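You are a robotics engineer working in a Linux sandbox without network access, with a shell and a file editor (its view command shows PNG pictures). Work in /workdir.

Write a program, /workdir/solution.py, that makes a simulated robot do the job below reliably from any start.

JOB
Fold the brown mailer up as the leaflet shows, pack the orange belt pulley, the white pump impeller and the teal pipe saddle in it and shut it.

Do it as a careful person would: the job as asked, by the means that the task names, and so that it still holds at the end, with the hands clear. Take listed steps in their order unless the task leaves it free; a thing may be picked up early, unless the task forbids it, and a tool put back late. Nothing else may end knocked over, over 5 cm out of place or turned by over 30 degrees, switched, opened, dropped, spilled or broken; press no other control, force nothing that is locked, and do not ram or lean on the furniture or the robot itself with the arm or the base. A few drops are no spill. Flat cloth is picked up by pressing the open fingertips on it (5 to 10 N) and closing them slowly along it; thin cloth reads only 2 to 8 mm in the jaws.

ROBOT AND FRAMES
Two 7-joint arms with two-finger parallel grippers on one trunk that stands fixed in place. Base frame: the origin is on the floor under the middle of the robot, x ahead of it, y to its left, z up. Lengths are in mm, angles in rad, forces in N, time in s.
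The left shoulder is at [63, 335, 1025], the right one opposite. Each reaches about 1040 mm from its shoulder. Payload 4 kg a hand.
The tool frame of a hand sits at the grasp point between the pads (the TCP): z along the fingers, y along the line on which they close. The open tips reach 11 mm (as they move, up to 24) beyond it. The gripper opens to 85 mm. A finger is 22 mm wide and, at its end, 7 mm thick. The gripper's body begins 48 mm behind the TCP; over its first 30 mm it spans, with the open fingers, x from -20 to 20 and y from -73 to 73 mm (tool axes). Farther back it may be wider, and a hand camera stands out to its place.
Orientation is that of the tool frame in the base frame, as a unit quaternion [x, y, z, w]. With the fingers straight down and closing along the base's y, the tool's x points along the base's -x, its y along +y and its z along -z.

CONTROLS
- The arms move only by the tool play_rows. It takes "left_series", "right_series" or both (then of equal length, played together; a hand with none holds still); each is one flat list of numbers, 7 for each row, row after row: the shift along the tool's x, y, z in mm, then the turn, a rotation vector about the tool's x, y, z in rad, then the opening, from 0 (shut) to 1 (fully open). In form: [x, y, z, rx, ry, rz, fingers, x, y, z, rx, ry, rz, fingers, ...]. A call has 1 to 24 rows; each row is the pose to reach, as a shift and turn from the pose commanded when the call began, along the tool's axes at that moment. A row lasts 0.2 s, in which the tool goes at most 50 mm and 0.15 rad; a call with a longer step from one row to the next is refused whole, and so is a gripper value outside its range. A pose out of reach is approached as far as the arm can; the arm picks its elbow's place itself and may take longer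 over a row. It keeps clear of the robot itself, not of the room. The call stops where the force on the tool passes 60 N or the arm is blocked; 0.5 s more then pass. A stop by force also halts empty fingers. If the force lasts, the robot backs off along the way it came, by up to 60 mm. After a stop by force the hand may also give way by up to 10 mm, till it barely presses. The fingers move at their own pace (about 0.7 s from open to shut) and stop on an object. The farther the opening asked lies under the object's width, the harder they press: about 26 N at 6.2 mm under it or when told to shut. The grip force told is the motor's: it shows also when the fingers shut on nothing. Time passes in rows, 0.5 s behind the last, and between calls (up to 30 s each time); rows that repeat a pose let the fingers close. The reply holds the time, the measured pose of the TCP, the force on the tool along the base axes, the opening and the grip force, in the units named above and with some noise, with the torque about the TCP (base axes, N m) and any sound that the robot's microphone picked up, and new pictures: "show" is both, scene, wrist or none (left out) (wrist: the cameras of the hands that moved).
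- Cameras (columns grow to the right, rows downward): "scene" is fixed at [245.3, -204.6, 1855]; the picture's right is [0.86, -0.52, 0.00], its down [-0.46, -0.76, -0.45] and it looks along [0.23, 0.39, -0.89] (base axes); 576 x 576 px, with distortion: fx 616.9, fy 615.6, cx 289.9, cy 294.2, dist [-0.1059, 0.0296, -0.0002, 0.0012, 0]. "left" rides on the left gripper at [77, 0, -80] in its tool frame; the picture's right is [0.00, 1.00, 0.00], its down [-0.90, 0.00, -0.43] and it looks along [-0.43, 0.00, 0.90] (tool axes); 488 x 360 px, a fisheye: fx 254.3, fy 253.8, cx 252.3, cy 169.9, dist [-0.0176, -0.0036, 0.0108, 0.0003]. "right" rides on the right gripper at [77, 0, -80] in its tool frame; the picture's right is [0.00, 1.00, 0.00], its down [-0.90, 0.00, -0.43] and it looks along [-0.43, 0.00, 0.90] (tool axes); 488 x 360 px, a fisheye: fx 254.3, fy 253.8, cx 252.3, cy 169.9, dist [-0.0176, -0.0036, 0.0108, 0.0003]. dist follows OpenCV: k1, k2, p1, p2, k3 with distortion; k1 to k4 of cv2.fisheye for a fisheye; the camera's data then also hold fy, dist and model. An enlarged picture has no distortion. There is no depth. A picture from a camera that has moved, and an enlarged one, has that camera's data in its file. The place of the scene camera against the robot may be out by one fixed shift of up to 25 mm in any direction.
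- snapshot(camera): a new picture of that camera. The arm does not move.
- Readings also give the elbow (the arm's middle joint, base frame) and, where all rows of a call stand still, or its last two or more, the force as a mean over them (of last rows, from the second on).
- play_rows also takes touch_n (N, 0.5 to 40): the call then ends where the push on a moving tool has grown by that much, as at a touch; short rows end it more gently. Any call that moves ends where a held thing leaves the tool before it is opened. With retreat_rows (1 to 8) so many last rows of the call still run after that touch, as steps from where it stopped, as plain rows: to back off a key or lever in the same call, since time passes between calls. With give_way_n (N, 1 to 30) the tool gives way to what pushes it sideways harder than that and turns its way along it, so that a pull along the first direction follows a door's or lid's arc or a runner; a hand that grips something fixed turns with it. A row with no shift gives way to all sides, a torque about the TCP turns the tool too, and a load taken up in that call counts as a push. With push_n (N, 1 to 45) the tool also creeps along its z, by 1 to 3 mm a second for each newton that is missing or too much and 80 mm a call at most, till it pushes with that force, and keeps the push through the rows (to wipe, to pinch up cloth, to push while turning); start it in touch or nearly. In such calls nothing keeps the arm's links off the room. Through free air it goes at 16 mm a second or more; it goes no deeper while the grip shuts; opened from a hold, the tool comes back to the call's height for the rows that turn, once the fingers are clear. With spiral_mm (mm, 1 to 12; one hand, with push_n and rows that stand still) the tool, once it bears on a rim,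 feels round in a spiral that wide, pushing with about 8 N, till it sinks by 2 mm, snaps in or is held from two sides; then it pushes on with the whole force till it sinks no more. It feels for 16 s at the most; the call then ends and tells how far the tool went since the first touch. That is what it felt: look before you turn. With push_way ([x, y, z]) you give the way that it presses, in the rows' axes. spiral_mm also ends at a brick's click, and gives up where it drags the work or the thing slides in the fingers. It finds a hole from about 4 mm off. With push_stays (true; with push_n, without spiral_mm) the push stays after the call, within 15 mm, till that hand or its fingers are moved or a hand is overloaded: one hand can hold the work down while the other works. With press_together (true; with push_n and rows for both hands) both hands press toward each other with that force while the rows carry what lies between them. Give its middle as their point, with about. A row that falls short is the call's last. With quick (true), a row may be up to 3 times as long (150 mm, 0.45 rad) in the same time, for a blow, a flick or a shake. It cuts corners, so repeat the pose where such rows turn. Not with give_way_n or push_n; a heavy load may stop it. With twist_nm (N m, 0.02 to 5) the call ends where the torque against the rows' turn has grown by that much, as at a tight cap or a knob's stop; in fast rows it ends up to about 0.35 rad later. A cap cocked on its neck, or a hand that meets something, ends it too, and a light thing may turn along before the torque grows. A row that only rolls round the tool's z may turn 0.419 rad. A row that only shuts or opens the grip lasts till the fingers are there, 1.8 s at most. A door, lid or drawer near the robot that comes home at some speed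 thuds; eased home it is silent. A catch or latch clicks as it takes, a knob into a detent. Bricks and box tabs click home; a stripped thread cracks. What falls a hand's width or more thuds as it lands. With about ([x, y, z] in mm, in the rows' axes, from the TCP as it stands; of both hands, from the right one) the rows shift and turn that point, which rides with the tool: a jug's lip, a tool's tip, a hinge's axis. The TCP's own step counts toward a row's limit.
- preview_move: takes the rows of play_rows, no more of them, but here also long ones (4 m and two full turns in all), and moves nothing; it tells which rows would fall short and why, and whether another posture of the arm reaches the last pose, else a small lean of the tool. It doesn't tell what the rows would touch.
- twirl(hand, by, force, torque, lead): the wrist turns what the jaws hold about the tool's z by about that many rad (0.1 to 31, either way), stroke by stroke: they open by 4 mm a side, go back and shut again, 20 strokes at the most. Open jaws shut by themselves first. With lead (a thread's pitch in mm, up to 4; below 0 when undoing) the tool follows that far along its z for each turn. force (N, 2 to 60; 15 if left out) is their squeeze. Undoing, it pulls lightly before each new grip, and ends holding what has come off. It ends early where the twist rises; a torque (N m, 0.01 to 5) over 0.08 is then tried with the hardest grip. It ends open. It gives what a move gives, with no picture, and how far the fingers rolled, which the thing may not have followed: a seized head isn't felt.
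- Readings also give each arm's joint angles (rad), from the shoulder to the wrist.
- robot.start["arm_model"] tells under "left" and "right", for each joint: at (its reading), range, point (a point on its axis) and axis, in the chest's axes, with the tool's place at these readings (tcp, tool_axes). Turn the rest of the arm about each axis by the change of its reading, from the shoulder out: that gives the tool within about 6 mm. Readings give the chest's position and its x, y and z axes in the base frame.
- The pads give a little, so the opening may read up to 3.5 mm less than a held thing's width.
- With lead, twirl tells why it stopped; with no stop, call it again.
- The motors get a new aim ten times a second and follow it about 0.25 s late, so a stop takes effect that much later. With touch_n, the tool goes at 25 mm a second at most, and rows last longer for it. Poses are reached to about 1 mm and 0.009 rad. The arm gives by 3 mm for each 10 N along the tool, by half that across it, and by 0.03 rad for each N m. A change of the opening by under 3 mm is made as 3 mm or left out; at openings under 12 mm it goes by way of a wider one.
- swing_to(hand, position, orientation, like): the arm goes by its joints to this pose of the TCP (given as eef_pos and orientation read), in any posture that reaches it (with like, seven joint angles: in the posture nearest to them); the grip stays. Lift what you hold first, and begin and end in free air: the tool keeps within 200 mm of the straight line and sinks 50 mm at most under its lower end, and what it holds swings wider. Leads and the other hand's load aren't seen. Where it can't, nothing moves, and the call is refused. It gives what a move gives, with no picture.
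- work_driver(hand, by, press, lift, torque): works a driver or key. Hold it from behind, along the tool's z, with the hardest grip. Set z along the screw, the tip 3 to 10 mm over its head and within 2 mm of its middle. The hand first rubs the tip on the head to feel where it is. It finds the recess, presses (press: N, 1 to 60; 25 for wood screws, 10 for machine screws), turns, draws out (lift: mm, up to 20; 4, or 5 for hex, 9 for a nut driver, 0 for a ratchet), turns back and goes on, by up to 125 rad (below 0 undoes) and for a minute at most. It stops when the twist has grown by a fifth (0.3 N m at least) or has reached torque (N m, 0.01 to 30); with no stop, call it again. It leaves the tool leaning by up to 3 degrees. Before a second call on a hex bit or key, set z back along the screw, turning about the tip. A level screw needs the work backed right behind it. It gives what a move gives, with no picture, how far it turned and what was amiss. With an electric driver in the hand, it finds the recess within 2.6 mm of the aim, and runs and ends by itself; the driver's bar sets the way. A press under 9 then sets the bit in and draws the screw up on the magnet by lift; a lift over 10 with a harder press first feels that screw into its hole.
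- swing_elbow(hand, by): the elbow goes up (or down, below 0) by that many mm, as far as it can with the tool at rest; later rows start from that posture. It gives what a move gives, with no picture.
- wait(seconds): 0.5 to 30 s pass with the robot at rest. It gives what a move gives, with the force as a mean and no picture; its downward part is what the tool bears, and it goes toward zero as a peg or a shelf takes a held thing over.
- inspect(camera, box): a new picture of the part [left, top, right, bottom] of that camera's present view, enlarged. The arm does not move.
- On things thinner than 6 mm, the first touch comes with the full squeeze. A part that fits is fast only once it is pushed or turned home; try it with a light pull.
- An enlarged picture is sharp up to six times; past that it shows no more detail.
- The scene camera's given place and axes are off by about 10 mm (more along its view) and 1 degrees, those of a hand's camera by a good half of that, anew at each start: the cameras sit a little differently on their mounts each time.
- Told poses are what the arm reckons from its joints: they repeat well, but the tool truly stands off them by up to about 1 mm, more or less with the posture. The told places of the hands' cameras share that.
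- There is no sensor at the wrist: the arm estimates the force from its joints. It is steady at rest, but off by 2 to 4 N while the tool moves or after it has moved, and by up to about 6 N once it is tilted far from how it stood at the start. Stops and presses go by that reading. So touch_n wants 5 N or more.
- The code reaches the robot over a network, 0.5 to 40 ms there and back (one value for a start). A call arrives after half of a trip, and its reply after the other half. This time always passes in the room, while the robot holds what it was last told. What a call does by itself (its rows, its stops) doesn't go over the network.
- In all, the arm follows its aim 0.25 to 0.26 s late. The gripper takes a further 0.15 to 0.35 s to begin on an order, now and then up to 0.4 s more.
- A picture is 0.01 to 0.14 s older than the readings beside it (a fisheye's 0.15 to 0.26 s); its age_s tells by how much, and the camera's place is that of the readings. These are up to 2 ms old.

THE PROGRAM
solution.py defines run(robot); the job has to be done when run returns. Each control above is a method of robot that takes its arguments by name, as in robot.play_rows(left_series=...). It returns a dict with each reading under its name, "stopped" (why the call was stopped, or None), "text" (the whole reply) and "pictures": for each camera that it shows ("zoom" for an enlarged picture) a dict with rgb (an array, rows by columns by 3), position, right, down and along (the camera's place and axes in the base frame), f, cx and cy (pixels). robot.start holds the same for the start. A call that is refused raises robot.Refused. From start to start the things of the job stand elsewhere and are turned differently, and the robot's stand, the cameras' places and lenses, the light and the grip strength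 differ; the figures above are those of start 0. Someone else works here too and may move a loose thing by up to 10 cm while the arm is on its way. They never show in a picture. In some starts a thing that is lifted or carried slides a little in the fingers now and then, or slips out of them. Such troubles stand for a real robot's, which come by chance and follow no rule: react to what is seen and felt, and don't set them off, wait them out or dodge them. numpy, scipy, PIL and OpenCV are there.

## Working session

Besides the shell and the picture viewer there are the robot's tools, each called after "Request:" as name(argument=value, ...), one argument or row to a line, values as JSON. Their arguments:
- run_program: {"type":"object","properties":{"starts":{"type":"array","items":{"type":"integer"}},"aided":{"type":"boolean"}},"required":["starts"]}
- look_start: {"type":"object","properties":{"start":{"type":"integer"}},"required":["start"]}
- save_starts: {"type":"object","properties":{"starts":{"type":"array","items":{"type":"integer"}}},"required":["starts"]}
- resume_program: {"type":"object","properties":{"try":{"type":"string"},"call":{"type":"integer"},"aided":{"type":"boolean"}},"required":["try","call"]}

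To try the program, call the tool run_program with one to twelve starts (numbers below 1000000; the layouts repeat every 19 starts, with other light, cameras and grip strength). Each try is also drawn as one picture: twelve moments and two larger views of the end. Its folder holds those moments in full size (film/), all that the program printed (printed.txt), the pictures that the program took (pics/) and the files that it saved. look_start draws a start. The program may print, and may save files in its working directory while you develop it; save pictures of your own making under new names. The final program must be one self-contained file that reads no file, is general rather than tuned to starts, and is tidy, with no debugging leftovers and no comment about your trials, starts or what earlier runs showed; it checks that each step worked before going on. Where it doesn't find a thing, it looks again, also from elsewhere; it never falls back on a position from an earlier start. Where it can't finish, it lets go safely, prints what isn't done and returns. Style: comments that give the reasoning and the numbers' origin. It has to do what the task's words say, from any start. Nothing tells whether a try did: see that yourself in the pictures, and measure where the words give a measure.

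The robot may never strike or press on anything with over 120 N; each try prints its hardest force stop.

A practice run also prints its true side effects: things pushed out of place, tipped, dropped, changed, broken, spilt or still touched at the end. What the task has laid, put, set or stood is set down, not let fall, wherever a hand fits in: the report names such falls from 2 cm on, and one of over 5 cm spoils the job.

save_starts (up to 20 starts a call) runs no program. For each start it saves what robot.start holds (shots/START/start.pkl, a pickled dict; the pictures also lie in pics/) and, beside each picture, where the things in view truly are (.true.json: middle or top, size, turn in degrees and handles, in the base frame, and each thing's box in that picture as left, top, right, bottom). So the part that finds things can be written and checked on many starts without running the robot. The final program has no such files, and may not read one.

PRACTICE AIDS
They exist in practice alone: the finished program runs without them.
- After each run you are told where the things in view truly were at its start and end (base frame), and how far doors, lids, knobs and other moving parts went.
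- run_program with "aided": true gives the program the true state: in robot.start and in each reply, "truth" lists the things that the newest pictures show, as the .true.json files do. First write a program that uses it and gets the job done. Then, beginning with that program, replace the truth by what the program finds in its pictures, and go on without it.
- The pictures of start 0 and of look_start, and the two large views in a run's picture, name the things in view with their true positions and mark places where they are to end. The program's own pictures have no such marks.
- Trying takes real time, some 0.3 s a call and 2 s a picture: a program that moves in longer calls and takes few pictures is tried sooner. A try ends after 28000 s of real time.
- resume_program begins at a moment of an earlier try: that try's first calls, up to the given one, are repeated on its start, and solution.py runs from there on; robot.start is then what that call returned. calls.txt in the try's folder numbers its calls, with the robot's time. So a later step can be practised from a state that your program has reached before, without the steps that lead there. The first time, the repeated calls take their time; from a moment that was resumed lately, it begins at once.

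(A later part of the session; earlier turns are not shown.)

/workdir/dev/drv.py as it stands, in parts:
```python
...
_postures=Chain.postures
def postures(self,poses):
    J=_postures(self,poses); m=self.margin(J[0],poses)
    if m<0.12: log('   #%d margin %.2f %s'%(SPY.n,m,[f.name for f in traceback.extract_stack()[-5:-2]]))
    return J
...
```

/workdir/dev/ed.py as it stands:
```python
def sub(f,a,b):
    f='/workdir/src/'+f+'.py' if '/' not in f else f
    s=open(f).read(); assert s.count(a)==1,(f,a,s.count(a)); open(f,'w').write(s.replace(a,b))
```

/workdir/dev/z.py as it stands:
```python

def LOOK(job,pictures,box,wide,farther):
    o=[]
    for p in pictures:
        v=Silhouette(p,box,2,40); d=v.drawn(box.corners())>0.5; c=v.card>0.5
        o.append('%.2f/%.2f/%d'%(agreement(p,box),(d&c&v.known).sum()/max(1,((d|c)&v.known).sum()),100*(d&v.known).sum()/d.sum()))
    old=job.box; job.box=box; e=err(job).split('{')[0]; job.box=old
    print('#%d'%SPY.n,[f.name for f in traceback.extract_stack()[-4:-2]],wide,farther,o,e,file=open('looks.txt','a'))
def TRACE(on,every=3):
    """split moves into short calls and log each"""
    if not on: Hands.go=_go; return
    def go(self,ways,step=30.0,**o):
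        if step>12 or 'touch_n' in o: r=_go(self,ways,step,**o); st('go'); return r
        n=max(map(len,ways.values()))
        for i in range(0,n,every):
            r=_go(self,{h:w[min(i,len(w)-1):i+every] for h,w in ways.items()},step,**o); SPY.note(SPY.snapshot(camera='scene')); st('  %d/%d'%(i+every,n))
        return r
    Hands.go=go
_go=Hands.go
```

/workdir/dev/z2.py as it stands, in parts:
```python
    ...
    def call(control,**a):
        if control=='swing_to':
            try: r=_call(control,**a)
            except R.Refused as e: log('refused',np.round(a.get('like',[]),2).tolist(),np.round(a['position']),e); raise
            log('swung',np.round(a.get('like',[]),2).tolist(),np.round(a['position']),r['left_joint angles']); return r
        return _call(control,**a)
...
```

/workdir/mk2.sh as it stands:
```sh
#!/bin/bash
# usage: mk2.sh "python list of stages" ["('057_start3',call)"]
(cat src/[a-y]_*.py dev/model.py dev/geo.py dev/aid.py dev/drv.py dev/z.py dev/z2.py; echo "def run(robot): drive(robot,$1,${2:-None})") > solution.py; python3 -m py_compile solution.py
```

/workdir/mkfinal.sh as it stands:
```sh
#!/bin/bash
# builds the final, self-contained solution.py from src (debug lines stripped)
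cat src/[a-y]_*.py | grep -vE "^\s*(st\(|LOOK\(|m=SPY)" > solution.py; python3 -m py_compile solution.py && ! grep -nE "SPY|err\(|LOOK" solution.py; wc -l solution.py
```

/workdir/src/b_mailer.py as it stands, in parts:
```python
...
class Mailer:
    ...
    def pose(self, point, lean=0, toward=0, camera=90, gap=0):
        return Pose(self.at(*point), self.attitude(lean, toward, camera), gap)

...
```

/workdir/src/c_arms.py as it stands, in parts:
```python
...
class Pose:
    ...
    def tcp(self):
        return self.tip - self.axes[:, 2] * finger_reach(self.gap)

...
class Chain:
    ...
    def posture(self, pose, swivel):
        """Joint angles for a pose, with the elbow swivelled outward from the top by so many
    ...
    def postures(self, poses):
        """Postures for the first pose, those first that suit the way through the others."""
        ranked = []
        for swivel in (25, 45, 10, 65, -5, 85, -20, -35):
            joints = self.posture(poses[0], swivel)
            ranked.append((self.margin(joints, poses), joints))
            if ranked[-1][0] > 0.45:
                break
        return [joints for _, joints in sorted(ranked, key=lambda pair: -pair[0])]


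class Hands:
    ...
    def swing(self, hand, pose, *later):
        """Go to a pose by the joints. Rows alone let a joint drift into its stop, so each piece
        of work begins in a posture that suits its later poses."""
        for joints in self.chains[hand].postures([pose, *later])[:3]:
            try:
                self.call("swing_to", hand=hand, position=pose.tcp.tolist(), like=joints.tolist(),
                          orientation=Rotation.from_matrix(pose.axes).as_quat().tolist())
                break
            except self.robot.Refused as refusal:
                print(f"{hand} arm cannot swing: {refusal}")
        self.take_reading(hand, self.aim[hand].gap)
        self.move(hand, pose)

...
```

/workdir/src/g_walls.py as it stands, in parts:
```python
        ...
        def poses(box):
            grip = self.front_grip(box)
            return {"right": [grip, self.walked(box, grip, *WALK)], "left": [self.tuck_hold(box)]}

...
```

```bash
cd /workdir && sed -i 's# dev/z2.py;#;#' mk2.sh && python3 - <<'E'
exec(open('/workdir/dev/ed.py').read())
sub('c_arms','''        ranked = []
        for swivel in (25, 45, 10, 65, -5, 85, -20, -35):
            joints = self.posture(poses[0], swivel)
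            ranked.append((self.margin(joints, poses), joints))
            if ranked[-1][0] > 0.45:
                break
        return [joints for _, joints in sorted(ranked, key=lambda pair: -pair[0])]
''','''        tight = []
        for swivel in (25, 45, 10, 65, -5, 85, -20, -35):
            joints = self.posture(poses[0], swivel)
            margin = self.margin(joints, poses)
            if margin > 0.45:
                yield joints
            else:
                tight.append((margin, joints))
        yield from (joints for _, joints in sorted(tight, key=lambda pair: -pair[0]))
''')
sub('c_arms','''        for joints in self.chains[hand].postures([pose, *later])[:3]:
            try:
                self.call("swing_to", hand=hand, position=pose.tcp.tolist(), like=joints.tolist(),
                          orientation=Rotation.from_matrix(pose.axes).as_quat().tolist())
                break
            except self.robot.Refused as refusal:
                print(f"{hand} arm cannot swing: {refusal}")
''','''        def swung(joints):
            try:
                return self.call("swing_to", hand=hand, position=pose.tcp.tolist(), like=joints.tolist(),
                                 orientation=Rotation.from_matrix(pose.axes).as_quat().tolist())
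            except self.robot.Refused as refusal:
                print(f"The {hand} arm tries another posture: {refusal}")
                return None

        postures = self.chains[hand].postures([pose, *later])
        best = next(postures)
        if not swung(best) and any(map(swung, postures)):
            swung(best)                  # from another posture there may be a way to it
''')
s=open('dev/drv.py').read()
s=s.replace("J=_postures(self,poses); m=self.margin(J[0],poses)","import itertools\n    J=_postures(self,poses); j=next(J); m=self.margin(j,poses); J=itertools.chain([j],J)")
open('dev/drv.py','w').write(s)
E
./mkfinal.sh
python3 - <<'E'
import pickle,glob,numpy as np
for f in sorted(glob.glob('/workdir/runs/07[3-9]*/pics.pkl')+glob.glob('/workdir/runs/08*/pics.pkl')):
    try: P=pickle.load(open(f,'rb'))
    except Exception as e: continue
    o=[]
    for n in ('orange belt pulley','white pump impeller','teal pipe saddle','grey order tray','brown mailer'):
        pts=[(p['n'],np.array(p['truth'][n]['centre'])) for p in P if n in p['truth']]
        if n=='brown mailer': pts=[x for x in pts if x[0]<66]
        for (a,x),(b,y) in zip(pts,pts[1:]):
            if np.linalg.norm(x-y)>5 and y[2]<770 and x[2]<770 and (y[1]<-20 or n=='brown mailer'): o.append((n.split()[-1],a,b,(y-x).round().tolist()))
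    print(f.split('/')[-2],len(P),o)
E
```

```text
1634 solution.py
073_start38 21 [('mailer', 52, 58, [-59.0, -148.0, 1.0])]
073_start39 12 [('mailer', 52, 58, [-46.0, 98.0, 1.0])]
073_start40 18 [('mailer', 52, 57, [-3.0, -28.0, 1.0])]
073_start41 13 [('mailer', 52, 58, [-41.0, 8.0, 1.0])]
073_start42 43 [('mailer', 52, 58, [-135.0, 87.0, 1.0])]
074_start39 0 []
075_start45 15 [('mailer', 52, 57, [4.0, -7.0, 1.0])]
075_start46 37 [('mailer', 52, 58, [-84.0, 44.0, 1.0])]
075_start47 41 [('pulley', 160, 190, [-1.0, 22.0, 0.0]), ('impeller', 160, 190, [-2.0, 21.0, 0.0]), ('tray', 190, 219, [-2.0, 22.0, 0.0]), ('mailer', 52, 58, [-78.0, 84.0, 1.0])]
075_start57 37 [('mailer', 52, 58, [-60.0, -144.0, 1.0])]
075_start58 37 [('mailer', 52, 58, [-35.0, 82.0, 1.0])]
075_start59 19 [('mailer', 52, 57, [-2.0, -26.0, 1.0])]
076_start59 19 [('mailer', 52, 57, [-5.0, -28.0, 1.0]), ('mailer', 59, 64, [-9.0, 5.0, 0.0])]
076_start60 46 [('mailer', 52, 58, [-43.0, 8.0, 1.0])]
076_start62 17 [('mailer', 52, 57, [-30.0, -25.0, 1.0])]
076_start63 17 [('mailer', 52, 58, [-36.0, 89.0, 1.0])]
076_start68 21 [('mailer', 52, 58, [-74.0, 162.0, 1.0])]
076_start70 20 [('mailer', 52, 58, [-88.0, 78.0, 1.0])]
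077_start60 15 []
078_start59 46 [('mailer', 52, 57, [-6.0, -27.0, 1.0]), ('mailer', 59, 64, [-9.0, 5.0, 0.0])]
078_start70 44 [('mailer', 52, 58, [-88.0, 76.0, 1.0])]
079_start100 44 [('pulley', 152, 176, [1.0, 50.0, 0.0]), ('impeller', 152, 176, [-1.0, 31.0, 0.0]), ('saddle', 152, 176, [-1.0, 31.0, 0.0]), ('tray', 152, 176, [1.0, 29.0, 0.0]), ('mailer', 52, 57, [-29.0, -30.0, 1.0])]
079_start101 49 [('mailer', 52, 58, [-35.0, 89.0, 1.0])]
079_start102 44 [('mailer', 52, 57, [7.0, -8.0, 1.0])]
079_start106 46 [('mailer', 52, 58, [-86.0, 144.0, 1.0])]
079_start107 46 [('mailer', 52, 58, [-87.0, 62.0, 1.0]), ('mailer', 60, 65, [-5.0, 4.0, 0.0])]
079_start109 44 [('mailer', 52, 57, [-14.0, -79.0, 1.0])]
079_start110 49 [('mailer', 52, 57, [-65.0, 3.0, 1.0])]
079_start111 44 [('pulley', 152, 176, [12.0, 1.0, 0.0]), ('mailer', 52, 57, [-22.0, -25.0, 1.0])]
079_start112 44 [('pulley', 153, 177, [2.0, 48.0, 0.0]), ('impeller', 153, 177, [-1.0, 29.0, 0.0]), ('saddle', 153, 177, [0.0, 28.0, 0.0]), ('tray', 153, 177, [0.0, 28.0, 0.0]), ('mailer', 52, 58, [-110.0, 29.0, 1.0])]
079_start113 44 [('mailer', 52, 58, [-56.0, -36.0, 0.0])]
080_start101 5 [('mailer', 52, 58, [-34.0, 88.0, 1.0])]
081_start101 5 [('mailer', 52, 58, [-35.0, 88.0, 1.0])]
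082_start100 1 []
084_start3012 0 []
086_start7026 0 []
```

```bash
cd /workdir && cat src/d_eyes.py
```

```text
# ------------------------------------------------------------------ pictures
# Colours are taken relative to the bare table and divided by brightness, so light and shade
# drop out. "Warm" is red less blue: card 0.49, pulley 1.1, impeller 0.1, saddle -0.6.

CARD_WARM = 0.49
USUAL_TABLE = 750.0                      # only a first guess; the height is measured


class Camera:
    """What is learnt about a hand's camera: its colour cast, and the error of its mount
    (a shift in mm and a turn in degrees, in the camera's own axes)."""

    def __init__(self):
        self.cast = None
        self.mount = np.zeros(6)


class Picture:
    def __init__(self, shot, camera, balls):
        self.shot, self.camera = shot, camera
        rgb = shot["rgb"].astype(np.float32)
        if camera.cast is None:
            # The first picture shows mostly table, which is brighter than the floor.
            lit = rgb[rgb.mean(2) > np.median(rgb.mean(2))] + 1
            warm = (lit[:, 0] - lit[:, 2]) / lit.mean(1)
            table = np.median(lit[warm < np.percentile(warm, 30) + 0.1], axis=0)
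            camera.cast = (table / table.mean()).astype(np.float32)
        rgb /= camera.cast
        self.bright = rgb.mean(2) + 4        # the 4 keeps the grain of black parts from counting
        self.warm = (rgb[..., 0] - rgb[..., 2]) / self.bright
        self.green = (rgb[..., 1] - (rgb[..., 0] + rgb[..., 2]) / 2) / self.bright
        self.clear = self.clear_of(balls)

    def place(self, mount=None):
        """The camera's true position and axes."""
        mount = self.camera.mount if mount is None else mount
        told = np.array([self.shot[axis] for axis in ("right", "down", "along")]).T
        return self.shot["position"] + told @ mount[:3], told @ turn(mount[3:] * DEG)

    def pixels(self, rays):
        """Where rays, in the camera's axes, meet the fisheye picture."""
        out = np.hypot(rays[..., 0], rays[..., 1]) + 1e-9
        angle = np.arctan2(out, rays[..., 2])
        scale = angle * np.polyval([*self.shot["dist"][::-1], 1], np.minimum(angle, 1.3) ** 2) / out
        return ((rays[..., 0] * scale * self.shot["f"] + self.shot["cx"]).astype(np.float32),
                (rays[..., 1] * scale * self.shot["fy"] + self.shot["cy"]).astype(np.float32))

    def clear_of(self, balls):
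        """1 where neither the robot nor the lens's dark rim is in the way."""
        position, axes = self.place()
        rows, columns = np.indices(self.bright.shape)
        x, y = (columns - self.shot["cx"]) / self.shot["f"], (rows - self.shot["cy"]) / self.shot["fy"]
        angle = np.hypot(x, y)
        rays = np.dstack([x * np.sinc(angle / np.pi), y * np.sinc(angle / np.pi), np.cos(angle)])
        clear = angle < 1.0
        for ball in balls:
            middle = (ball[:3] - position) @ axes
            if middle @ middle > (ball[3] + 5) ** 2:        # not the camera's own ball
                clear &= rays @ middle < np.sqrt(middle @ middle - ball[3] ** 2)
        return clear.astype(np.float32)

    def sample(self, points, *layers):
        """The layers' values at a grid of points of the base frame."""
        position, axes = self.place()
        at = self.pixels((points - position) @ axes)
        return [cv2.remap(layer, *at, cv2.INTER_LINEAR) for layer in layers]


class Silhouette:
    """The card in a picture, redrawn without distortion round the place where the mailer is
    thought to be, at one pixel for so many of the camera's."""

    def __init__(self, picture, mailer, coarse, margin):
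        self.picture, self.focal = picture, picture.shot["f"] / coarse
        position, axes = picture.place()
        rays = (np.vstack(mailer.corners()) - position) @ axes
        ahead = unit((rays / np.linalg.norm(rays, axis=1)[:, None]).mean(0))
        across = unit(np.cross([0, 1, 0], ahead))
        self.aim = np.array([across, np.cross(ahead, across), ahead]).T
        flat = rays @ self.aim
        flat = flat[:, :2] / np.maximum(flat[:, 2:], 1)
        room = margin / np.linalg.norm(rays, axis=1).mean()
        self.corner, far = np.maximum(flat.min(0) - room, -1.4), np.minimum(flat.max(0) + room, 1.4)
        x, y = np.meshgrid(*(np.arange(a, b, 1 / self.focal) for a, b in zip(self.corner, far)))
        at = picture.pixels(np.dstack([x, y, np.ones_like(x)]) @ self.aim.T)
        known = picture.clear * (picture.warm < 1.7 * CARD_WARM)
        layers = np.dstack([np.clip(picture.warm / CARD_WARM * 1.6 - 0.3, 0, 1), known])
        layers = cv2.remap(cv2.blur(layers, (coarse | 1, coarse | 1)), *at, cv2.INTER_LINEAR)
        self.card, self.known = layers[..., 0], layers[..., 1] > 0.9

    def drawn(self, corners, mount=None):
        """The model's silhouette, drawn three times as fine and shrunk, for smooth edges."""
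        position, axes = self.picture.place(mount)
        canvas = np.zeros(np.multiply(self.card.shape, 3), np.uint8)
        for points in corners:
            rays = (points - position) @ axes @ self.aim
            at = (rays[:, :2] / np.maximum(rays[:, 2:], 10) - self.corner) * self.focal * 3 + 1
            cv2.fillConvexPoly(canvas, cv2.convexHull(np.int32(at * 16)), 255, shift=4)
        return cv2.resize(canvas, self.card.shape[::-1], interpolation=cv2.INTER_AREA) / np.float32(255)

    def misfit(self, corners, mount=None):
        return cv2.GaussianBlur((self.drawn(corners, mount) - self.card) * self.known, (0, 0), 1.2).ravel()


def cost(views, mailer):
    corners = mailer.corners()
    return sum(np.square(view.misfit(corners)).sum() for view in views)


def search_pose(pictures, mailer, reach, yaws):
    """The best of a coarse grid of poses round the given one."""
    views = [Silhouette(picture, mailer, 8, reach + 150) for picture in pictures]
    shifts = span(-reach, reach, 30)
    return min((mailer.moved([x, y, 0], yaw) for x in shifts for y in shifts for yaw in yaws),
               key=lambda candidate: cost(views, candidate))


def search_angles(pictures, mailer, creases):
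    """Try each crease over its whole range. One that hardly shows keeps its expected angle."""
    views = [Silhouette(picture, mailer, 2, 80) for picture in pictures]
    for name in creases:
        expected = mailer.angles[name]
        mailer = min((mailer.bent({name: angle}) for angle in [expected, *range(-10, 125, 10)]),
                     key=lambda m: cost(views, m) + 0.3 * abs(m.angles[name] - expected))
    return mailer


def fit(pictures, mailer, creases=(), height=False, cameras=(), levels=(6, 3, 1)):
    """Gauss-Newton fit of the mailer's pose and the named creases to its silhouettes, from coarse
    to fine; if asked, also of the table's height and the cameras' mounts."""
    n = 4 + len(creases)
    step = np.r_[0.7, 0.7, 0.7, 0.25, [0.8] * len(creases), ([0.7] * 3 + [0.15] * 3) * len(cameras)]
    doubt = np.r_[50, 50, 50, 20, [12] * len(creases), ([4] * 3 + [0.5] * 3) * len(cameras)]
    x = np.r_[np.zeros(n), np.ravel([camera.mount for camera in cameras])]

    def model(x):
        return mailer.moved(x[:3], x[3]).bent({c: mailer.angles[c] + a for c, a in zip(creases, x[4:])})

    for coarse in levels:
        views = [Silhouette(picture, model(x), coarse, 10 + 8 * coarse) for picture in pictures]
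        for _ in range(4 if coarse > 1 else 3):
            normal, pull = np.diag(doubt ** -2.0), x * doubt ** -2.0
            for view in views:
                own = [j for k, camera in enumerate(cameras) if camera is view.picture.camera
                       for j in range(n + 6 * k, n + 6 * k + 6)]
                free = [j for j in range(n) if j != 2 or height] + own

                def misfit(x):
                    return view.misfit(model(x).corners(), x[own] if own else None)

                nudges = np.diag(step * coarse)[free]
                slopes = np.array([(misfit(x + d) - misfit(x - d)) / (2 * d.sum()) for d in nudges])
                normal[np.ix_(free, free)] += slopes @ slopes.T
                pull[free] += slopes @ misfit(x)
            x -= np.linalg.solve(normal, pull)
            for k, camera in enumerate(cameras):
                camera.mount = x[n + 6 * k:n + 6 * k + 6].copy()
    return model(x)


def agreement(picture, mailer):
    """1 if the model covers just the card and has it inside its outline all round; 0 by chance."""
    view = Silhouette(picture, mailer, 1, 20)
    shape = np.uint8(view.drawn(mailer.corners()) > 0.5)
    inside, outside = (cv2.distanceTransform(mask, cv2.DIST_L2, 3) for mask in (shape, 1 - shape))
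    rim = (np.abs(inside + outside - 4.5) < 1) & view.known
    if rim.sum() < 400:
        return 0.0
    same = (view.card > 0.5) == (shape > 0)
    return min(2 * same[rim].mean() - 1, same[view.known & ((view.card > 0.5) | (shape > 0))].mean())


def grid(xs, ys, z):
    """Points of a level plane; the first index runs along x, the second along y."""
    return np.stack(np.meshgrid(xs, ys, [z], indexing="ij"), -1)[:, :, 0]


def find_blank(pictures):
    """A rough pose of the flat blank: the biggest patch of card, tried every way round."""
    points = grid(np.arange(150, 900, 6.0), np.arange(-500, 700, 6.0), USUAL_TABLE)
    card = np.zeros(points.shape[:2], np.uint8)
    for picture in pictures:
        warm, clear = picture.sample(points, picture.warm, picture.clear)
        card |= (np.abs(warm - CARD_WARM) < 0.2) & (clear > 0.9)
    depth = cv2.GaussianBlur(np.float32(card), (0, 0), 15)
    middle = points[np.unravel_index(depth.argmax(), depth.shape)]
    # The card's middle lies about 50 mm from the floor panel's, toward the lid.
    views = [Silhouette(picture, Mailer(middle, 0), 8, 200) for picture in pictures]
    rough = min((Mailer(middle - 50 * heading(yaw + 90), yaw) for yaw in range(-270, 90, 10)),
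                key=lambda candidate: cost(views, candidate))
    return search_pose(pictures, rough, 30, (-10, 0, 10))


def front_edge(pictures, mailer):
    """x of the table's near edge: the first step in brightness or colour, toward the robot, that
    runs right across the pictures. The median leaves out grain and the rims of other things."""
    xs, steps = np.arange(480, 100, -1.0), []
    for picture in pictures:
        bright, warm, green, clear = picture.sample(
            grid(xs, np.arange(-250, 500, 5.0), mailer.origin[2]),
            picture.bright, picture.warm, picture.green, picture.clear)
        looks = cv2.blur(np.dstack([np.log(bright + 1), 2 * warm, 2 * green]), (3, 3))
        bare = (clear > 0.9) & ((np.abs(warm) < 0.25) | (bright < 40))
        bare = cv2.erode(np.uint8(bare), np.ones((15, 3), np.uint8))[3:-3]
        steps.append(np.where(bare[..., None], np.abs(looks[6:] - looks[:-6]).sum(2, keepdims=True), np.nan))
    steps = np.hstack(steps)[..., 0]
    strength = np.array([np.nanmedian(row) if np.sum(row >= 0) > 100 else 0 for row in steps])
    marked = np.flatnonzero(strength > np.median(strength[:80]) + 0.08)
    if not len(marked):
        raise Trouble("the table's edge was not seen")
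    return xs[3 + marked[0] + np.argmax(strength[marked[0]:marked[0] + 8])]


class Room:
    """How far each spot of the table is from the nearest thing other than the mailer. The table
    is plain and its shadows are soft, so a sharp contour that several views share is a thing."""

    CELL = 4.0

    def __init__(self, pictures, mailer, edge):
        self.xs, self.ys = np.arange(100, 1000, self.CELL), np.arange(-600, 800, self.CELL)
        points = grid(self.xs, self.ys, mailer.origin[2])
        blank = np.zeros(points.shape[:2], np.uint8)
        for corners in mailer.corners():
            cv2.fillConvexPoly(blank, cv2.convexHull(np.int32(self.cells(corners)[:, ::-1])), 1)
        wide = np.ones((7, 7), np.uint8)
        votes, views = np.zeros_like(blank), np.zeros_like(blank)
        for picture in pictures:
            bright, warm, clear = picture.sample(points, picture.bright, picture.warm, picture.clear)
            contour = sum(cv2.morphologyEx(cv2.blur(layer, (2, 2)), cv2.MORPH_GRADIENT, np.ones((3, 3)))
                          for layer in (np.log(bright + 1), 0.5 * warm))
            seen = cv2.erode(clear, wide) > 0.9
            votes += cv2.dilate(np.uint8(contour > 0.2), np.ones((2, 2), np.uint8)) * seen
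            views += seen
        taken = np.uint8(votes >= np.maximum(0.4 * views, np.clip(views, 1, 2)))
        taken[(cv2.dilate(blank, wide) > 0) | (points[..., 0] < edge + 24)] = 0
        _, labels, sizes, _ = cv2.connectedComponentsWithStats(taken)
        taken[sizes[labels, cv2.CC_STAT_AREA] < 16] = 0         # specks
        self.distance = cv2.distanceTransform(1 - taken, cv2.DIST_L2, 3) * self.CELL

    def cells(self, points):
        return np.rint((points[..., :2] - [self.xs[0], self.ys[0]]) / self.CELL).astype(int)

    def clearance(self, points):
        cells = np.clip(self.cells(points), 0, np.subtract(self.distance.shape, 1))
        return self.distance[cells[..., 0], cells[..., 1]].min()


PART_HEIGHT = 16.0
PARTS = {"orange belt pulley": (46.0, 46.0), "white pump impeller": (48.0, 48.0),
         "teal pipe saddle": (52.0, 23.0)}          # length and width


def part_mask(picture, name, points):
    bright, warm, green, clear = picture.sample(points, picture.bright, picture.warm, picture.green,
                                                picture.clear)
    if "teal" in name:
        return np.uint8((warm < -0.2) & (green > 0.16)), clear
    if "orange" in name:
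        mask = (warm > 0.78) & (green < -0.08)
    else:
        # Vanes and their shadows make the impeller the only colourless thing that is rough all over.
        rough = cv2.blur(np.abs(cv2.Laplacian(cv2.blur(np.log(bright + 1), (2, 2)), -1, ksize=3)), (5, 5))
        ground = cv2.medianBlur(np.uint8(np.clip(bright, 0, 255)), 71)
        mask = (np.abs(warm - 0.1) < 0.15) & ((bright > 1.12 * ground) | (warm > 0.06) & (rough > 0.15))
    mask = np.uint8(mask & (clear > 0.9))
    for operation, size in ((cv2.MORPH_CLOSE, 5), (cv2.MORPH_OPEN, 13)):
        mask = cv2.morphologyEx(mask, operation, cv2.getStructuringElement(cv2.MORPH_ELLIPSE, (size, size)))
    return mask, clear


def find_part(picture, name, near, reach):
    """A part's middle and the heading of its broader side, or None. The search runs over a level
    square round near, drawn from above at 1.5 mm a pixel."""
    points = grid(*(np.arange(c - reach - 40, c + reach + 40, 1.5) for c in near[:2]), near[2] + 3)
    mask, clear = part_mask(picture, name, points)
    found = []
    for contour in cv2.findContours(mask, cv2.RETR_EXTERNAL, cv2.CHAIN_APPROX_NONE)[0]:
        (column, row), sides, angle = cv2.minAreaRect(contour)
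        error = np.abs(np.sort(sides)[::-1] * 1.5 - PARTS[name]).sum()
        if error > 22:
            continue
        patch = cv2.drawContours(np.zeros_like(mask), [contour], 0, 1, -1)
        if clear[cv2.dilate(patch, np.ones((5, 5))) > 0].min() > 0.9:
            middle = np.array([*points[0, 0, :2] + [1.5 * row, 1.5 * column], near[2]])
            facing = 90 * (sides[0] > sides[1]) + 90 - angle
            across, along = ((points[patch > 0] - middle) @ turn(UP * facing * DEG)).T[:2]
            found.append((error, middle, facing + 180 * (across @ along ** 2 < 0)))
    return min(found, key=lambda part: part[0])[1:] if found else None
```

```bash
cd /workdir
python3 -c "
import random; random.seed(5)
print([19*random.randrange(500,52000)+l for l in (0,2,3,4,5,7,9,12,14,16,18)])"; md5sum solution.py
```

```text
[785118, 327562, 933150, 455928, 869236, 930798, 821398, 669496, 45614, 589301, 975725]
2358c08fb4bb6d9e99a81ed2a05c3b45  solution.py
```

Request:
run_program(
  starts=[785118,327562,933150,455928,869236,930798,821398,669496,45614,589301,975725],
)

```text
start 785118: the program ran to its end; ended at 902 s after 405 calls; force stops 0; side effects: none; picture: runs/087_start785118/film.png
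truly, at the start (base frame, mm): brown mailer middle [462.0, 342.0, 741.0], turned -118.0 degrees; orange belt pulley middle [661.0, -88.0, 752.0], turned 99.0 degrees; brown mailer inside top [466.0, 340.0, 743.0], turned -118.0 degrees; white pump impeller middle [592.0, -99.0, 752.0], turned 99.0 degrees; teal pipe saddle middle [524.0, -110.0, 752.0], turned 99.0 degrees; brown mailer left back ear middle [586.0, 398.0, 741.0], turned to 0.0 degrees (shut 90.0, open 0.0); brown mailer left outer wall middle [519.0, 450.0, 741.0], turned to -0.0 degrees (shut 90.0, open 0.0); brown mailer left wall top middle [536.0, 484.0, 741.0], turned to -0.0 degrees (shut 90.0, open 0.0); brown mailer back wall middle [538.0, 302.0, 741.0], turned to -0.0 degrees (shut 90.0, open 0.0); brown mailer left inner wall middle [553.0, 516.0, 741.0], turned to -0.0 degrees (shut 90.0, open 0.0); brown mailer left lid wing middle [659.0, 354.0, 741.0], turned to 0.0 degrees (shut 90.0, open 0.0); brown mailer left front ear middle [437.0, 476.0, 741.0], turned to -0.0 degrees (shut 90.0, open 0.0); brown mailer lid middle [612.0, 263.0, 741.0], turned to -0.0 degrees (shut 90.0, open 0.0); brown mailer front wall middle [387.0, 381.0, 741.0], turned to 0.0 degrees (shut 90.0, open 0.0); brown mailer right back ear middle [487.0, 207.0, 741.0], turned to 0.0 degrees (shut 90.0, open 0.0); brown mailer tuck flap middle [683.0, 226.0, 741.0], turned to -0.0 degrees (shut 90.0, open 0.0)
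truly, at the end (base frame, mm): brown mailer middle [481.0, 121.0, 741.0], turned -91.0 degrees; orange belt pulley middle [499.0, 85.0, 751.0], turned 159.0 degrees; teal pipe saddle middle [460.0, 123.0, 751.0], turned -90.0 degrees; grey order tray middle [592.0, -99.0, 744.0], turned 99.0 degrees; brown mailer right wall top middle [480.0, 35.0, 809.0], turned to 91.3 degrees (shut 90.0, open 0.0); brown mailer left wall top middle [481.0, 206.0, 809.0], turned to 92.5 degrees (shut 90.0, open 0.0); brown mailer right outer wall middle [480.0, 32.0, 776.0], turned to 89.6 degrees (shut 90.0, open 0.0); brown mailer left outer wall middle [482.0, 209.0, 776.0], turned to 89.6 degrees (shut 90.0, open 0.0); brown mailer right lid wing middle [482.0, 43.0, 782.0], turned to 89.1 degrees (shut 90.0, open 0.0); brown mailer right front ear middle [450.0, 36.0, 774.0], turned to 89.4 degrees (shut 90.0, open 0.0); brown mailer right inner wall middle [480.0, 39.0, 776.0], turned to 88.1 degrees (shut 90.0, open 0.0); brown mailer left lid wing middle [483.0, 198.0, 782.0], turned to 89.1 degrees (shut 90.0, open 0.0); brown mailer left inner wall middle [481.0, 202.0, 776.0], turned to 86.9 degrees (shut 90.0, open 0.0); blue cloth middle [714.0, 715.0, 763.0], its own corners [[637.0, 738.0, 741.0], [644.0, 626.0, 747.0], [791.0, 749.0, 741.0], [698.0, 776.0, 758.0]], 21% lying open
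truly, parts that move: brown mailer left back ear turns from 90 (shut) to 0 (open) degrees: 0 at the start, -46.5 to 153.6 on the way, 89.5 at the end; brown mailer left outer wall turns from 90 (shut) to 0 (open) degrees: -0 at the start, -0 to 90.3 on the way, 89.6 at the end; brown mailer left wall top turns from 90 (shut) to 0 (open) degrees: -0 at the start, -0 to 98.9 on the way, 92.5 at the end; brown mailer back wall turns from 90 (shut) to 0 (open) degrees: -0 at the start, -0.7 to 153.2 on the way, 91.1 at the end; brown mailer left inner wall turns from 90 (shut) to 0 (open) degrees: -0 at the start, -0 to 109.5 on the way, 86.9 at the end; brown mailer left lid wing turns from 90 (shut) to 0 (open) degrees: 0 at the start, 0 to 150.9 on the way, 89.1 at the end; brown mailer left front ear turns from 90 (shut) to 0 (open) degrees: -0 at the start, -0 to 158.9 on the way, 89.6 at the end; brown mailer lid turns from 90 (shut) to 0 (open) degrees: -0 at the start, -29 to 91.5 on the way, 91.4 at the end
white pump impeller: the white pump impeller is not in the jaws
The mailer is folded, packed and shut.

start 327562: the program ran to its end; ended at 858 s after 391 calls; force stops 0; side effects: none; picture: runs/087_start327562/film.png
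truly, at the start (base frame, mm): brown mailer middle [477.0, 189.0, 741.0], turned -72.0 degrees; orange belt pulley middle [555.0, -273.0, 752.0], turned -44.0 degrees; brown mailer inside top [481.0, 190.0, 743.0], turned -72.0 degrees; white pump impeller middle [604.0, -223.0, 752.0], turned -44.0 degrees; teal pipe saddle middle [652.0, -173.0, 752.0], turned -44.0 degrees; brown mailer back wall middle [559.0, 216.0, 741.0], turned to -0.0 degrees (shut 90.0, open 0.0); brown mailer left back ear middle [523.0, 317.0, 741.0], turned to 0.0 degrees (shut 90.0, open 0.0); brown mailer front wall middle [396.0, 162.0, 741.0], turned to 0.0 degrees (shut 90.0, open 0.0); brown mailer left outer wall middle [439.0, 305.0, 741.0], turned to -0.0 degrees (shut 90.0, open 0.0); grey order tray middle [604.0, -223.0, 744.0], turned -44.0 degrees; brown mailer right back ear middle [591.0, 113.0, 741.0], turned to 0.0 degrees (shut 90.0, open 0.0); brown mailer right outer wall middle [516.0, 72.0, 741.0], turned to -0.0 degrees (shut 90.0, open 0.0); brown mailer lid middle [638.0, 242.0, 741.0], turned to -0.0 degrees (shut 90.0, open 0.0); brown mailer left front ear middle [364.0, 264.0, 741.0], turned to -0.0 degrees (shut 90.0, open 0.0); brown mailer left wall top middle [427.0, 340.0, 741.0], turned to -0.0 degrees (shut 90.0, open 0.0); brown mailer right front ear middle [431.0, 60.0, 741.0], turned to -0.0 degrees (shut 90.0, open 0.0)
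truly, at the end (base frame, mm): brown mailer middle [484.0, 119.0, 741.0], turned -91.0 degrees; orange belt pulley middle [502.0, 80.0, 751.0], turned 15.0 degrees; brown mailer inside top [488.0, 119.0, 743.0], turned -91.0 degrees; teal pipe saddle middle [459.0, 120.0, 751.0], turned 90.0 degrees; grey order tray middle [604.0, -223.0, 744.0], turned -44.0 degrees; brown mailer right wall top middle [483.0, 34.0, 809.0], turned to 91.1 degrees (shut 90.0, open 0.0); brown mailer left wall top middle [486.0, 204.0, 809.0], turned to 94.3 degrees (shut 90.0, open 0.0); brown mailer right outer wall middle [483.0, 31.0, 776.0], turned to 89.6 degrees (shut 90.0, open 0.0); brown mailer left outer wall middle [486.0, 208.0, 776.0], turned to 89.6 degrees (shut 90.0, open 0.0); brown mailer right lid wing middle [484.0, 42.0, 783.0], turned to 90.0 degrees (shut 90.0, open 0.0); brown mailer left lid wing middle [488.0, 197.0, 783.0], turned to 89.1 degrees (shut 90.0, open 0.0); brown mailer right inner wall middle [483.0, 38.0, 776.0], turned to 88.2 degrees (shut 90.0, open 0.0); brown mailer left inner wall middle [486.0, 201.0, 776.0], turned to 85.1 degrees (shut 90.0, open 0.0); blue cloth middle [764.0, 615.0, 763.0], its own corners [[687.0, 638.0, 741.0], [694.0, 526.0, 747.0], [841.0, 649.0, 741.0], [748.0, 676.0, 758.0]], 21% lying open
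truly, parts that move: brown mailer back wall turns from 90 (shut) to 0 (open) degrees: -0 at the start, -1.9 to 155 on the way, 91.1 at the end; brown mailer left back ear turns from 90 (shut) to 0 (open) degrees: 0 at the start, -53.2 to 152.4 on the way, 89.5 at the end; brown mailer front wall turns from 90 (shut) to 0 (open) degrees: 0 at the start, -16.6 to 92.3 on the way, 89.3 at the end; brown mailer left outer wall turns from 90 (shut) to 0 (open) degrees: -0 at the start, -0 to 90.3 on the way, 89.6 at the end; brown mailer right back ear turns from 90 (shut) to 0 (open) degrees: 0 at the start, -53.2 to 156.1 on the way, 89.5 at the end; brown mailer right outer wall turns from 90 (shut) to 0 (open) degrees: -0 at the start, -0.1 to 90.4 on the way, 89.6 at the end; brown mailer lid turns from 90 (shut) to 0 (open) degrees: -0 at the start, -32.4 to 90.9 on the way, 90.8 at the end; brown mailer left front ear turns from 90 (shut) to 0 (open) degrees: -0 at the start, -0 to 158.7 on the way, 89.4 at the end
The mailer is folded, packed and shut.

start 933150: the program ran to its end; ended at 873 s after 386 calls; force stops 0; side effects: none; picture: runs/087_start933150/film.png
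truly, at the start (base frame, mm): brown mailer middle [453.0, 190.0, 741.0], turned -115.0 degrees; orange belt pulley middle [531.0, -239.0, 752.0], turned 4.0 degrees; brown mailer inside top [457.0, 188.0, 743.0], turned -115.0 degrees; white pump impeller middle [526.0, -169.0, 752.0], turned 4.0 degrees; teal pipe saddle middle [522.0, -100.0, 752.0], turned 4.0 degrees; brown mailer left outer wall middle [505.0, 301.0, 741.0], turned to -0.0 degrees (shut 90.0, open 0.0); grey order tray middle [526.0, -169.0, 744.0], turned 4.0 degrees; brown mailer left front ear middle [423.0, 323.0, 741.0], turned to -0.0 degrees (shut 90.0, open 0.0); brown mailer left wall top middle [521.0, 335.0, 741.0], turned to -0.0 degrees (shut 90.0, open 0.0); brown mailer left back ear middle [575.0, 252.0, 741.0], turned to 0.0 degrees (shut 90.0, open 0.0); brown mailer front wall middle [376.0, 226.0, 741.0], turned to 0.0 degrees (shut 90.0, open 0.0); brown mailer back wall middle [531.0, 154.0, 741.0], turned to -0.0 degrees (shut 90.0, open 0.0); brown mailer left inner wall middle [537.0, 368.0, 741.0], turned to -0.0 degrees (shut 90.0, open 0.0); brown mailer left lid wing middle [649.0, 211.0, 741.0], turned to 0.0 degrees (shut 90.0, open 0.0); brown mailer lid middle [606.0, 118.0, 741.0], turned to -0.0 degrees (shut 90.0, open 0.0); brown mailer right front ear middle [331.0, 128.0, 741.0], turned to -0.0 degrees (shut 90.0, open 0.0)
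truly, at the end (base frame, mm): brown mailer middle [482.0, 120.0, 741.0], turned -91.0 degrees; orange belt pulley middle [498.0, 79.0, 751.0], turned 63.0 degrees; brown mailer inside top [486.0, 120.0, 743.0], turned -91.0 degrees; teal pipe saddle middle [466.0, 121.0, 751.0], turned -90.0 degrees; grey order tray middle [526.0, -169.0, 744.0], turned 4.0 degrees; brown mailer right wall top middle [481.0, 35.0, 810.0], turned to 88.2 degrees (shut 90.0, open 0.0); brown mailer left wall top middle [484.0, 205.0, 809.0], turned to 93.3 degrees (shut 90.0, open 0.0); brown mailer right outer wall middle [481.0, 31.0, 776.0], turned to 89.6 degrees (shut 90.0, open 0.0); brown mailer right lid wing middle [483.0, 42.0, 783.0], turned to 89.1 degrees (shut 90.0, open 0.0); brown mailer left outer wall middle [484.0, 208.0, 776.0], turned to 89.6 degrees (shut 90.0, open 0.0); brown mailer right inner wall middle [481.0, 38.0, 777.0], turned to 91.2 degrees (shut 90.0, open 0.0); brown mailer left lid wing middle [485.0, 197.0, 783.0], turned to 89.3 degrees (shut 90.0, open 0.0); brown mailer left inner wall middle [484.0, 201.0, 776.0], turned to 86.1 degrees (shut 90.0, open 0.0); blue cloth middle [713.0, 665.0, 763.0], its own corners [[637.0, 689.0, 741.0], [644.0, 576.0, 747.0], [791.0, 699.0, 741.0], [698.0, 727.0, 758.0]], 21% lying open
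truly, parts that move: brown mailer left outer wall turns from 90 (shut) to 0 (open) degrees: -0 at the start, -0 to 90.4 on the way, 89.6 at the end; brown mailer left front ear turns from 90 (shut) to 0 (open) degrees: -0 at the start, -0 to 155.5 on the way, 89.4 at the end; brown mailer left wall top turns from 90 (shut) to 0 (open) degrees: -0 at the start, -0 to 98.5 on the way, 93.3 at the end; brown mailer left back ear turns from 90 (shut) to 0 (open) degrees: 0 at the start, -49.9 to 160.4 on the way, 89.6 at the end; brown mailer front wall turns from 90 (shut) to 0 (open) degrees: 0 at the start, -16.6 to 90.8 on the way, 89.3 at the end; brown mailer back wall turns from 90 (shut) to 0 (open) degrees: -0 at the start, -0 to 154.1 on the way, 91.1 at the end; brown mailer left inner wall turns from 90 (shut) to 0 (open) degrees: -0 at the start, -0 to 109.5 on the way, 86.1 at the end; brown mailer left lid wing turns from 90 (shut) to 0 (open) degrees: 0 at the start, 0 to 153.6 on the way, 89.3 at the end
The mailer is folded, packed and shut.

start 455928: the program ran to its end; ended at 835 s after 395 calls; force stops 0; side effects: none; picture: runs/087_start455928/film.png
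truly, at the start (base frame, mm): brown mailer middle [456.0, 70.0, 741.0], turned -50.0 degrees; orange belt pulley middle [583.0, -349.0, 752.0], turned -7.0 degrees; brown mailer inside top [459.0, 73.0, 743.0], turned -50.0 degrees; white pump impeller middle [592.0, -279.0, 752.0], turned -7.0 degrees; teal pipe saddle middle [601.0, -210.0, 752.0], turned -7.0 degrees; brown mailer back wall middle [521.0, 126.0, 741.0], turned to -0.0 degrees (shut 90.0, open 0.0); brown mailer right back ear middle [589.0, 42.0, 741.0], turned to 0.0 degrees (shut 90.0, open 0.0); brown mailer lid middle [585.0, 180.0, 741.0], turned to -0.0 degrees (shut 90.0, open 0.0); brown mailer right lid wing middle [651.0, 101.0, 741.0], turned to 0.0 degrees (shut 90.0, open 0.0); brown mailer right outer wall middle [535.0, -23.0, 741.0], turned to -0.0 degrees (shut 90.0, open 0.0); brown mailer left back ear middle [451.0, 207.0, 741.0], turned to 0.0 degrees (shut 90.0, open 0.0); brown mailer left lid wing middle [519.0, 257.0, 741.0], turned to 0.0 degrees (shut 90.0, open 0.0); brown mailer right wall top middle [559.0, -52.0, 741.0], turned to -0.0 degrees (shut 90.0, open 0.0); brown mailer left outer wall middle [377.0, 164.0, 741.0], turned to -0.0 degrees (shut 90.0, open 0.0); brown mailer front wall middle [391.0, 16.0, 741.0], turned to 0.0 degrees (shut 90.0, open 0.0); brown mailer tuck flap middle [647.0, 231.0, 741.0], turned to -0.0 degrees (shut 90.0, open 0.0)
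truly, at the end (base frame, mm): brown mailer middle [482.0, 117.0, 741.0], turned -91.0 degrees; orange belt pulley middle [495.0, 75.0, 751.0], turned 50.0 degrees; brown mailer inside top [486.0, 117.0, 743.0], turned -91.0 degrees; teal pipe saddle middle [455.0, 117.0, 751.0], turned 89.0 degrees; grey order tray middle [592.0, -279.0, 744.0], turned -7.0 degrees; brown mailer right wall top middle [480.0, 32.0, 810.0], turned to 89.6 degrees (shut 90.0, open 0.0); brown mailer left wall top middle [484.0, 202.0, 809.0], turned to 92.9 degrees (shut 90.0, open 0.0); blue cloth middle [714.0, 565.0, 763.0], its own corners [[637.0, 589.0, 741.0], [644.0, 476.0, 747.0], [791.0, 599.0, 741.0], [698.0, 627.0, 758.0]], 21% lying open; brown mailer right outer wall middle [480.0, 29.0, 776.0], turned to 89.6 degrees (shut 90.0, open 0.0); brown mailer left outer wall middle [484.0, 206.0, 776.0], turned to 89.6 degrees (shut 90.0, open 0.0); brown mailer left lid wing middle [486.0, 194.0, 782.0], turned to 89.2 degrees (shut 90.0, open 0.0); brown mailer right lid wing middle [482.0, 40.0, 782.0], turned to 90.8 degrees (shut 90.0, open 0.0); brown mailer right front ear middle [451.0, 33.0, 774.0], turned to 89.4 degrees (shut 90.0, open 0.0); brown mailer right inner wall middle [480.0, 36.0, 776.0], turned to 89.8 degrees (shut 90.0, open 0.0); brown mailer left inner wall middle [484.0, 198.0, 776.0], turned to 86.5 degrees (shut 90.0, open 0.0)
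truly, parts that move: brown mailer back wall turns from 90 (shut) to 0 (open) degrees: -0 at the start, -0 to 153.3 on the way, 91.1 at the end; brown mailer right back ear turns from 90 (shut) to 0 (open) degrees: 0 at the start, -47 to 162.8 on the way, 89.4 at the end; brown mailer lid turns from 90 (shut) to 0 (open) degrees: -0 at the start, -29.7 to 91.5 on the way, 91.4 at the end; brown mailer right lid wing turns from 90 (shut) to 0 (open) degrees: 0 at the start, -11 to 155.2 on the way, 90.8 at the end; brown mailer right outer wall turns from 90 (shut) to 0 (open) degrees: -0 at the start, -0.1 to 90.4 on the way, 89.6 at the end; brown mailer left back ear turns from 90 (shut) to 0 (open) degrees: 0 at the start, -47 to 157.1 on the way, 89.5 at the end; brown mailer left lid wing turns from 90 (shut) to 0 (open) degrees: 0 at the start, 0 to 152.8 on the way, 89.2 at the end; brown mailer right wall top turns from 90 (shut) to 0 (open) degrees: -0 at the start, -0 to 94.5 on the way, 89.6 at the end
The mailer is folded, packed and shut.

start 869236: the program ran to its end; ended at 841 s after 383 calls; force stops 0; side effects: none; picture: runs/087_start869236/film.png
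truly, at the start (base frame, mm): brown mailer middle [444.0, 212.0, 741.0], turned -93.0 degrees; orange belt pulley middle [442.0, -139.0, 752.0], turned -95.0 degrees; brown mailer inside top [448.0, 212.0, 743.0], turned -93.0 degrees; white pump impeller middle [512.0, -145.0, 752.0], turned -95.0 degrees; teal pipe saddle middle [581.0, -152.0, 752.0], turned -95.0 degrees; brown mailer back wall middle [529.0, 208.0, 741.0], turned to -0.0 degrees (shut 90.0, open 0.0); brown mailer left back ear middle [533.0, 316.0, 741.0], turned to 0.0 degrees (shut 90.0, open 0.0); brown mailer lid middle [613.0, 204.0, 741.0], turned to -0.0 degrees (shut 90.0, open 0.0); brown mailer left outer wall middle [449.0, 334.0, 741.0], turned to -0.0 degrees (shut 90.0, open 0.0); brown mailer right back ear middle [523.0, 101.0, 741.0], turned to 0.0 degrees (shut 90.0, open 0.0); brown mailer front wall middle [359.0, 216.0, 741.0], turned to 0.0 degrees (shut 90.0, open 0.0); brown mailer right outer wall middle [438.0, 90.0, 741.0], turned to -0.0 degrees (shut 90.0, open 0.0); brown mailer left lid wing middle [617.0, 306.0, 741.0], turned to 0.0 degrees (shut 90.0, open 0.0); grey order tray middle [512.0, -145.0, 744.0], turned -95.0 degrees; brown mailer left wall top middle [451.0, 372.0, 741.0], turned to -0.0 degrees (shut 90.0, open 0.0); brown mailer right lid wing middle [608.0, 102.0, 741.0], turned to 0.0 degrees (shut 90.0, open 0.0)
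truly, at the end (base frame, mm): brown mailer middle [482.0, 120.0, 741.0], turned -91.0 degrees; orange belt pulley middle [499.0, 81.0, 751.0], turned -69.0 degrees; brown mailer inside top [486.0, 120.0, 743.0], turned -91.0 degrees; teal pipe saddle middle [453.0, 122.0, 751.0], turned 89.0 degrees; grey order tray middle [512.0, -145.0, 744.0], turned -95.0 degrees; brown mailer right wall top middle [481.0, 35.0, 810.0], turned to 90.3 degrees (shut 90.0, open 0.0); brown mailer left wall top middle [483.0, 205.0, 809.0], turned to 92.4 degrees (shut 90.0, open 0.0); blue cloth middle [713.0, 615.0, 763.0], its own corners [[637.0, 639.0, 741.0], [644.0, 526.0, 747.0], [791.0, 649.0, 741.0], [698.0, 677.0, 758.0]], 21% lying open; brown mailer right outer wall middle [481.0, 32.0, 776.0], turned to 89.6 degrees (shut 90.0, open 0.0); brown mailer left outer wall middle [483.0, 209.0, 776.0], turned to 89.6 degrees (shut 90.0, open 0.0); brown mailer right front ear middle [452.0, 35.0, 774.0], turned to 89.4 degrees (shut 90.0, open 0.0); brown mailer right lid wing middle [483.0, 43.0, 782.0], turned to 90.5 degrees (shut 90.0, open 0.0); brown mailer left lid wing middle [485.0, 197.0, 782.0], turned to 89.5 degrees (shut 90.0, open 0.0); brown mailer right inner wall middle [481.0, 39.0, 776.0], turned to 89.1 degrees (shut 90.0, open 0.0); brown mailer left inner wall middle [483.0, 202.0, 776.0], turned to 87.0 degrees (shut 90.0, open 0.0)
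truly, parts that move: brown mailer back wall turns from 90 (shut) to 0 (open) degrees: -0 at the start, -0.3 to 152.3 on the way, 91.1 at the end; brown mailer left back ear turns from 90 (shut) to 0 (open) degrees: 0 at the start, -42.9 to 156.4 on the way, 89.5 at the end; brown mailer lid turns from 90 (shut) to 0 (open) degrees: -0 at the start, -28.3 to 91.4 on the way, 91.3 at the end; brown mailer left outer wall turns from 90 (shut) to 0 (open) degrees: -0 at the start, -0 to 90.4 on the way, 89.6 at the end; brown mailer right back ear turns from 90 (shut) to 0 (open) degrees: 0 at the start, -42.9 to 156.7 on the way, 89.4 at the end; brown mailer front wall turns from 90 (shut) to 0 (open) degrees: 0 at the start, -16.7 to 90.6 on the way, 89.3 at the end; brown mailer right outer wall turns from 90 (shut) to 0 (open) degrees: -0 at the start, -0 to 90.4 on the way, 89.6 at the end; brown mailer left lid wing turns from 90 (shut) to 0 (open) degrees: 0 at the start, 0 to 152.3 on the way, 89.5 at the end
The mailer is folded, packed and shut.

start 930798: the program ran to its end; ended at 844 s after 385 calls; force stops 0; side effects: none; picture: runs/087_start930798/film.png
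truly, at the start (base frame, mm): brown mailer middle [454.0, 176.0, 741.0], turned -84.0 degrees; orange belt pulley middle [704.0, -168.0, 752.0], turned 92.0 degrees; brown mailer inside top [458.0, 176.0, 743.0], turned -84.0 degrees; white pump impeller middle [634.0, -171.0, 752.0], turned 92.0 degrees; teal pipe saddle middle [565.0, -173.0, 752.0], turned 92.0 degrees; brown mailer back wall middle [539.0, 185.0, 741.0], turned to -0.0 degrees (shut 90.0, open 0.0); brown mailer right back ear middle [549.0, 77.0, 741.0], turned to 0.0 degrees (shut 90.0, open 0.0); brown mailer lid middle [622.0, 193.0, 741.0], turned to -0.0 degrees (shut 90.0, open 0.0); brown mailer left back ear middle [526.0, 291.0, 741.0], turned to 0.0 degrees (shut 90.0, open 0.0); brown mailer right outer wall middle [467.0, 54.0, 741.0], turned to -0.0 degrees (shut 90.0, open 0.0); brown mailer left outer wall middle [441.0, 297.0, 741.0], turned to -0.0 degrees (shut 90.0, open 0.0); brown mailer front wall middle [369.0, 167.0, 741.0], turned to -0.0 degrees (shut 90.0, open 0.0); brown mailer right lid wing middle [632.0, 92.0, 741.0], turned to 0.0 degrees (shut 90.0, open 0.0); brown mailer left lid wing middle [611.0, 295.0, 741.0], turned to 0.0 degrees (shut 90.0, open 0.0); brown mailer right wall top middle [470.0, 17.0, 741.0], turned to -0.0 degrees (shut 90.0, open 0.0); brown mailer left wall top middle [437.0, 335.0, 741.0], turned to -0.0 degrees (shut 90.0, open 0.0)
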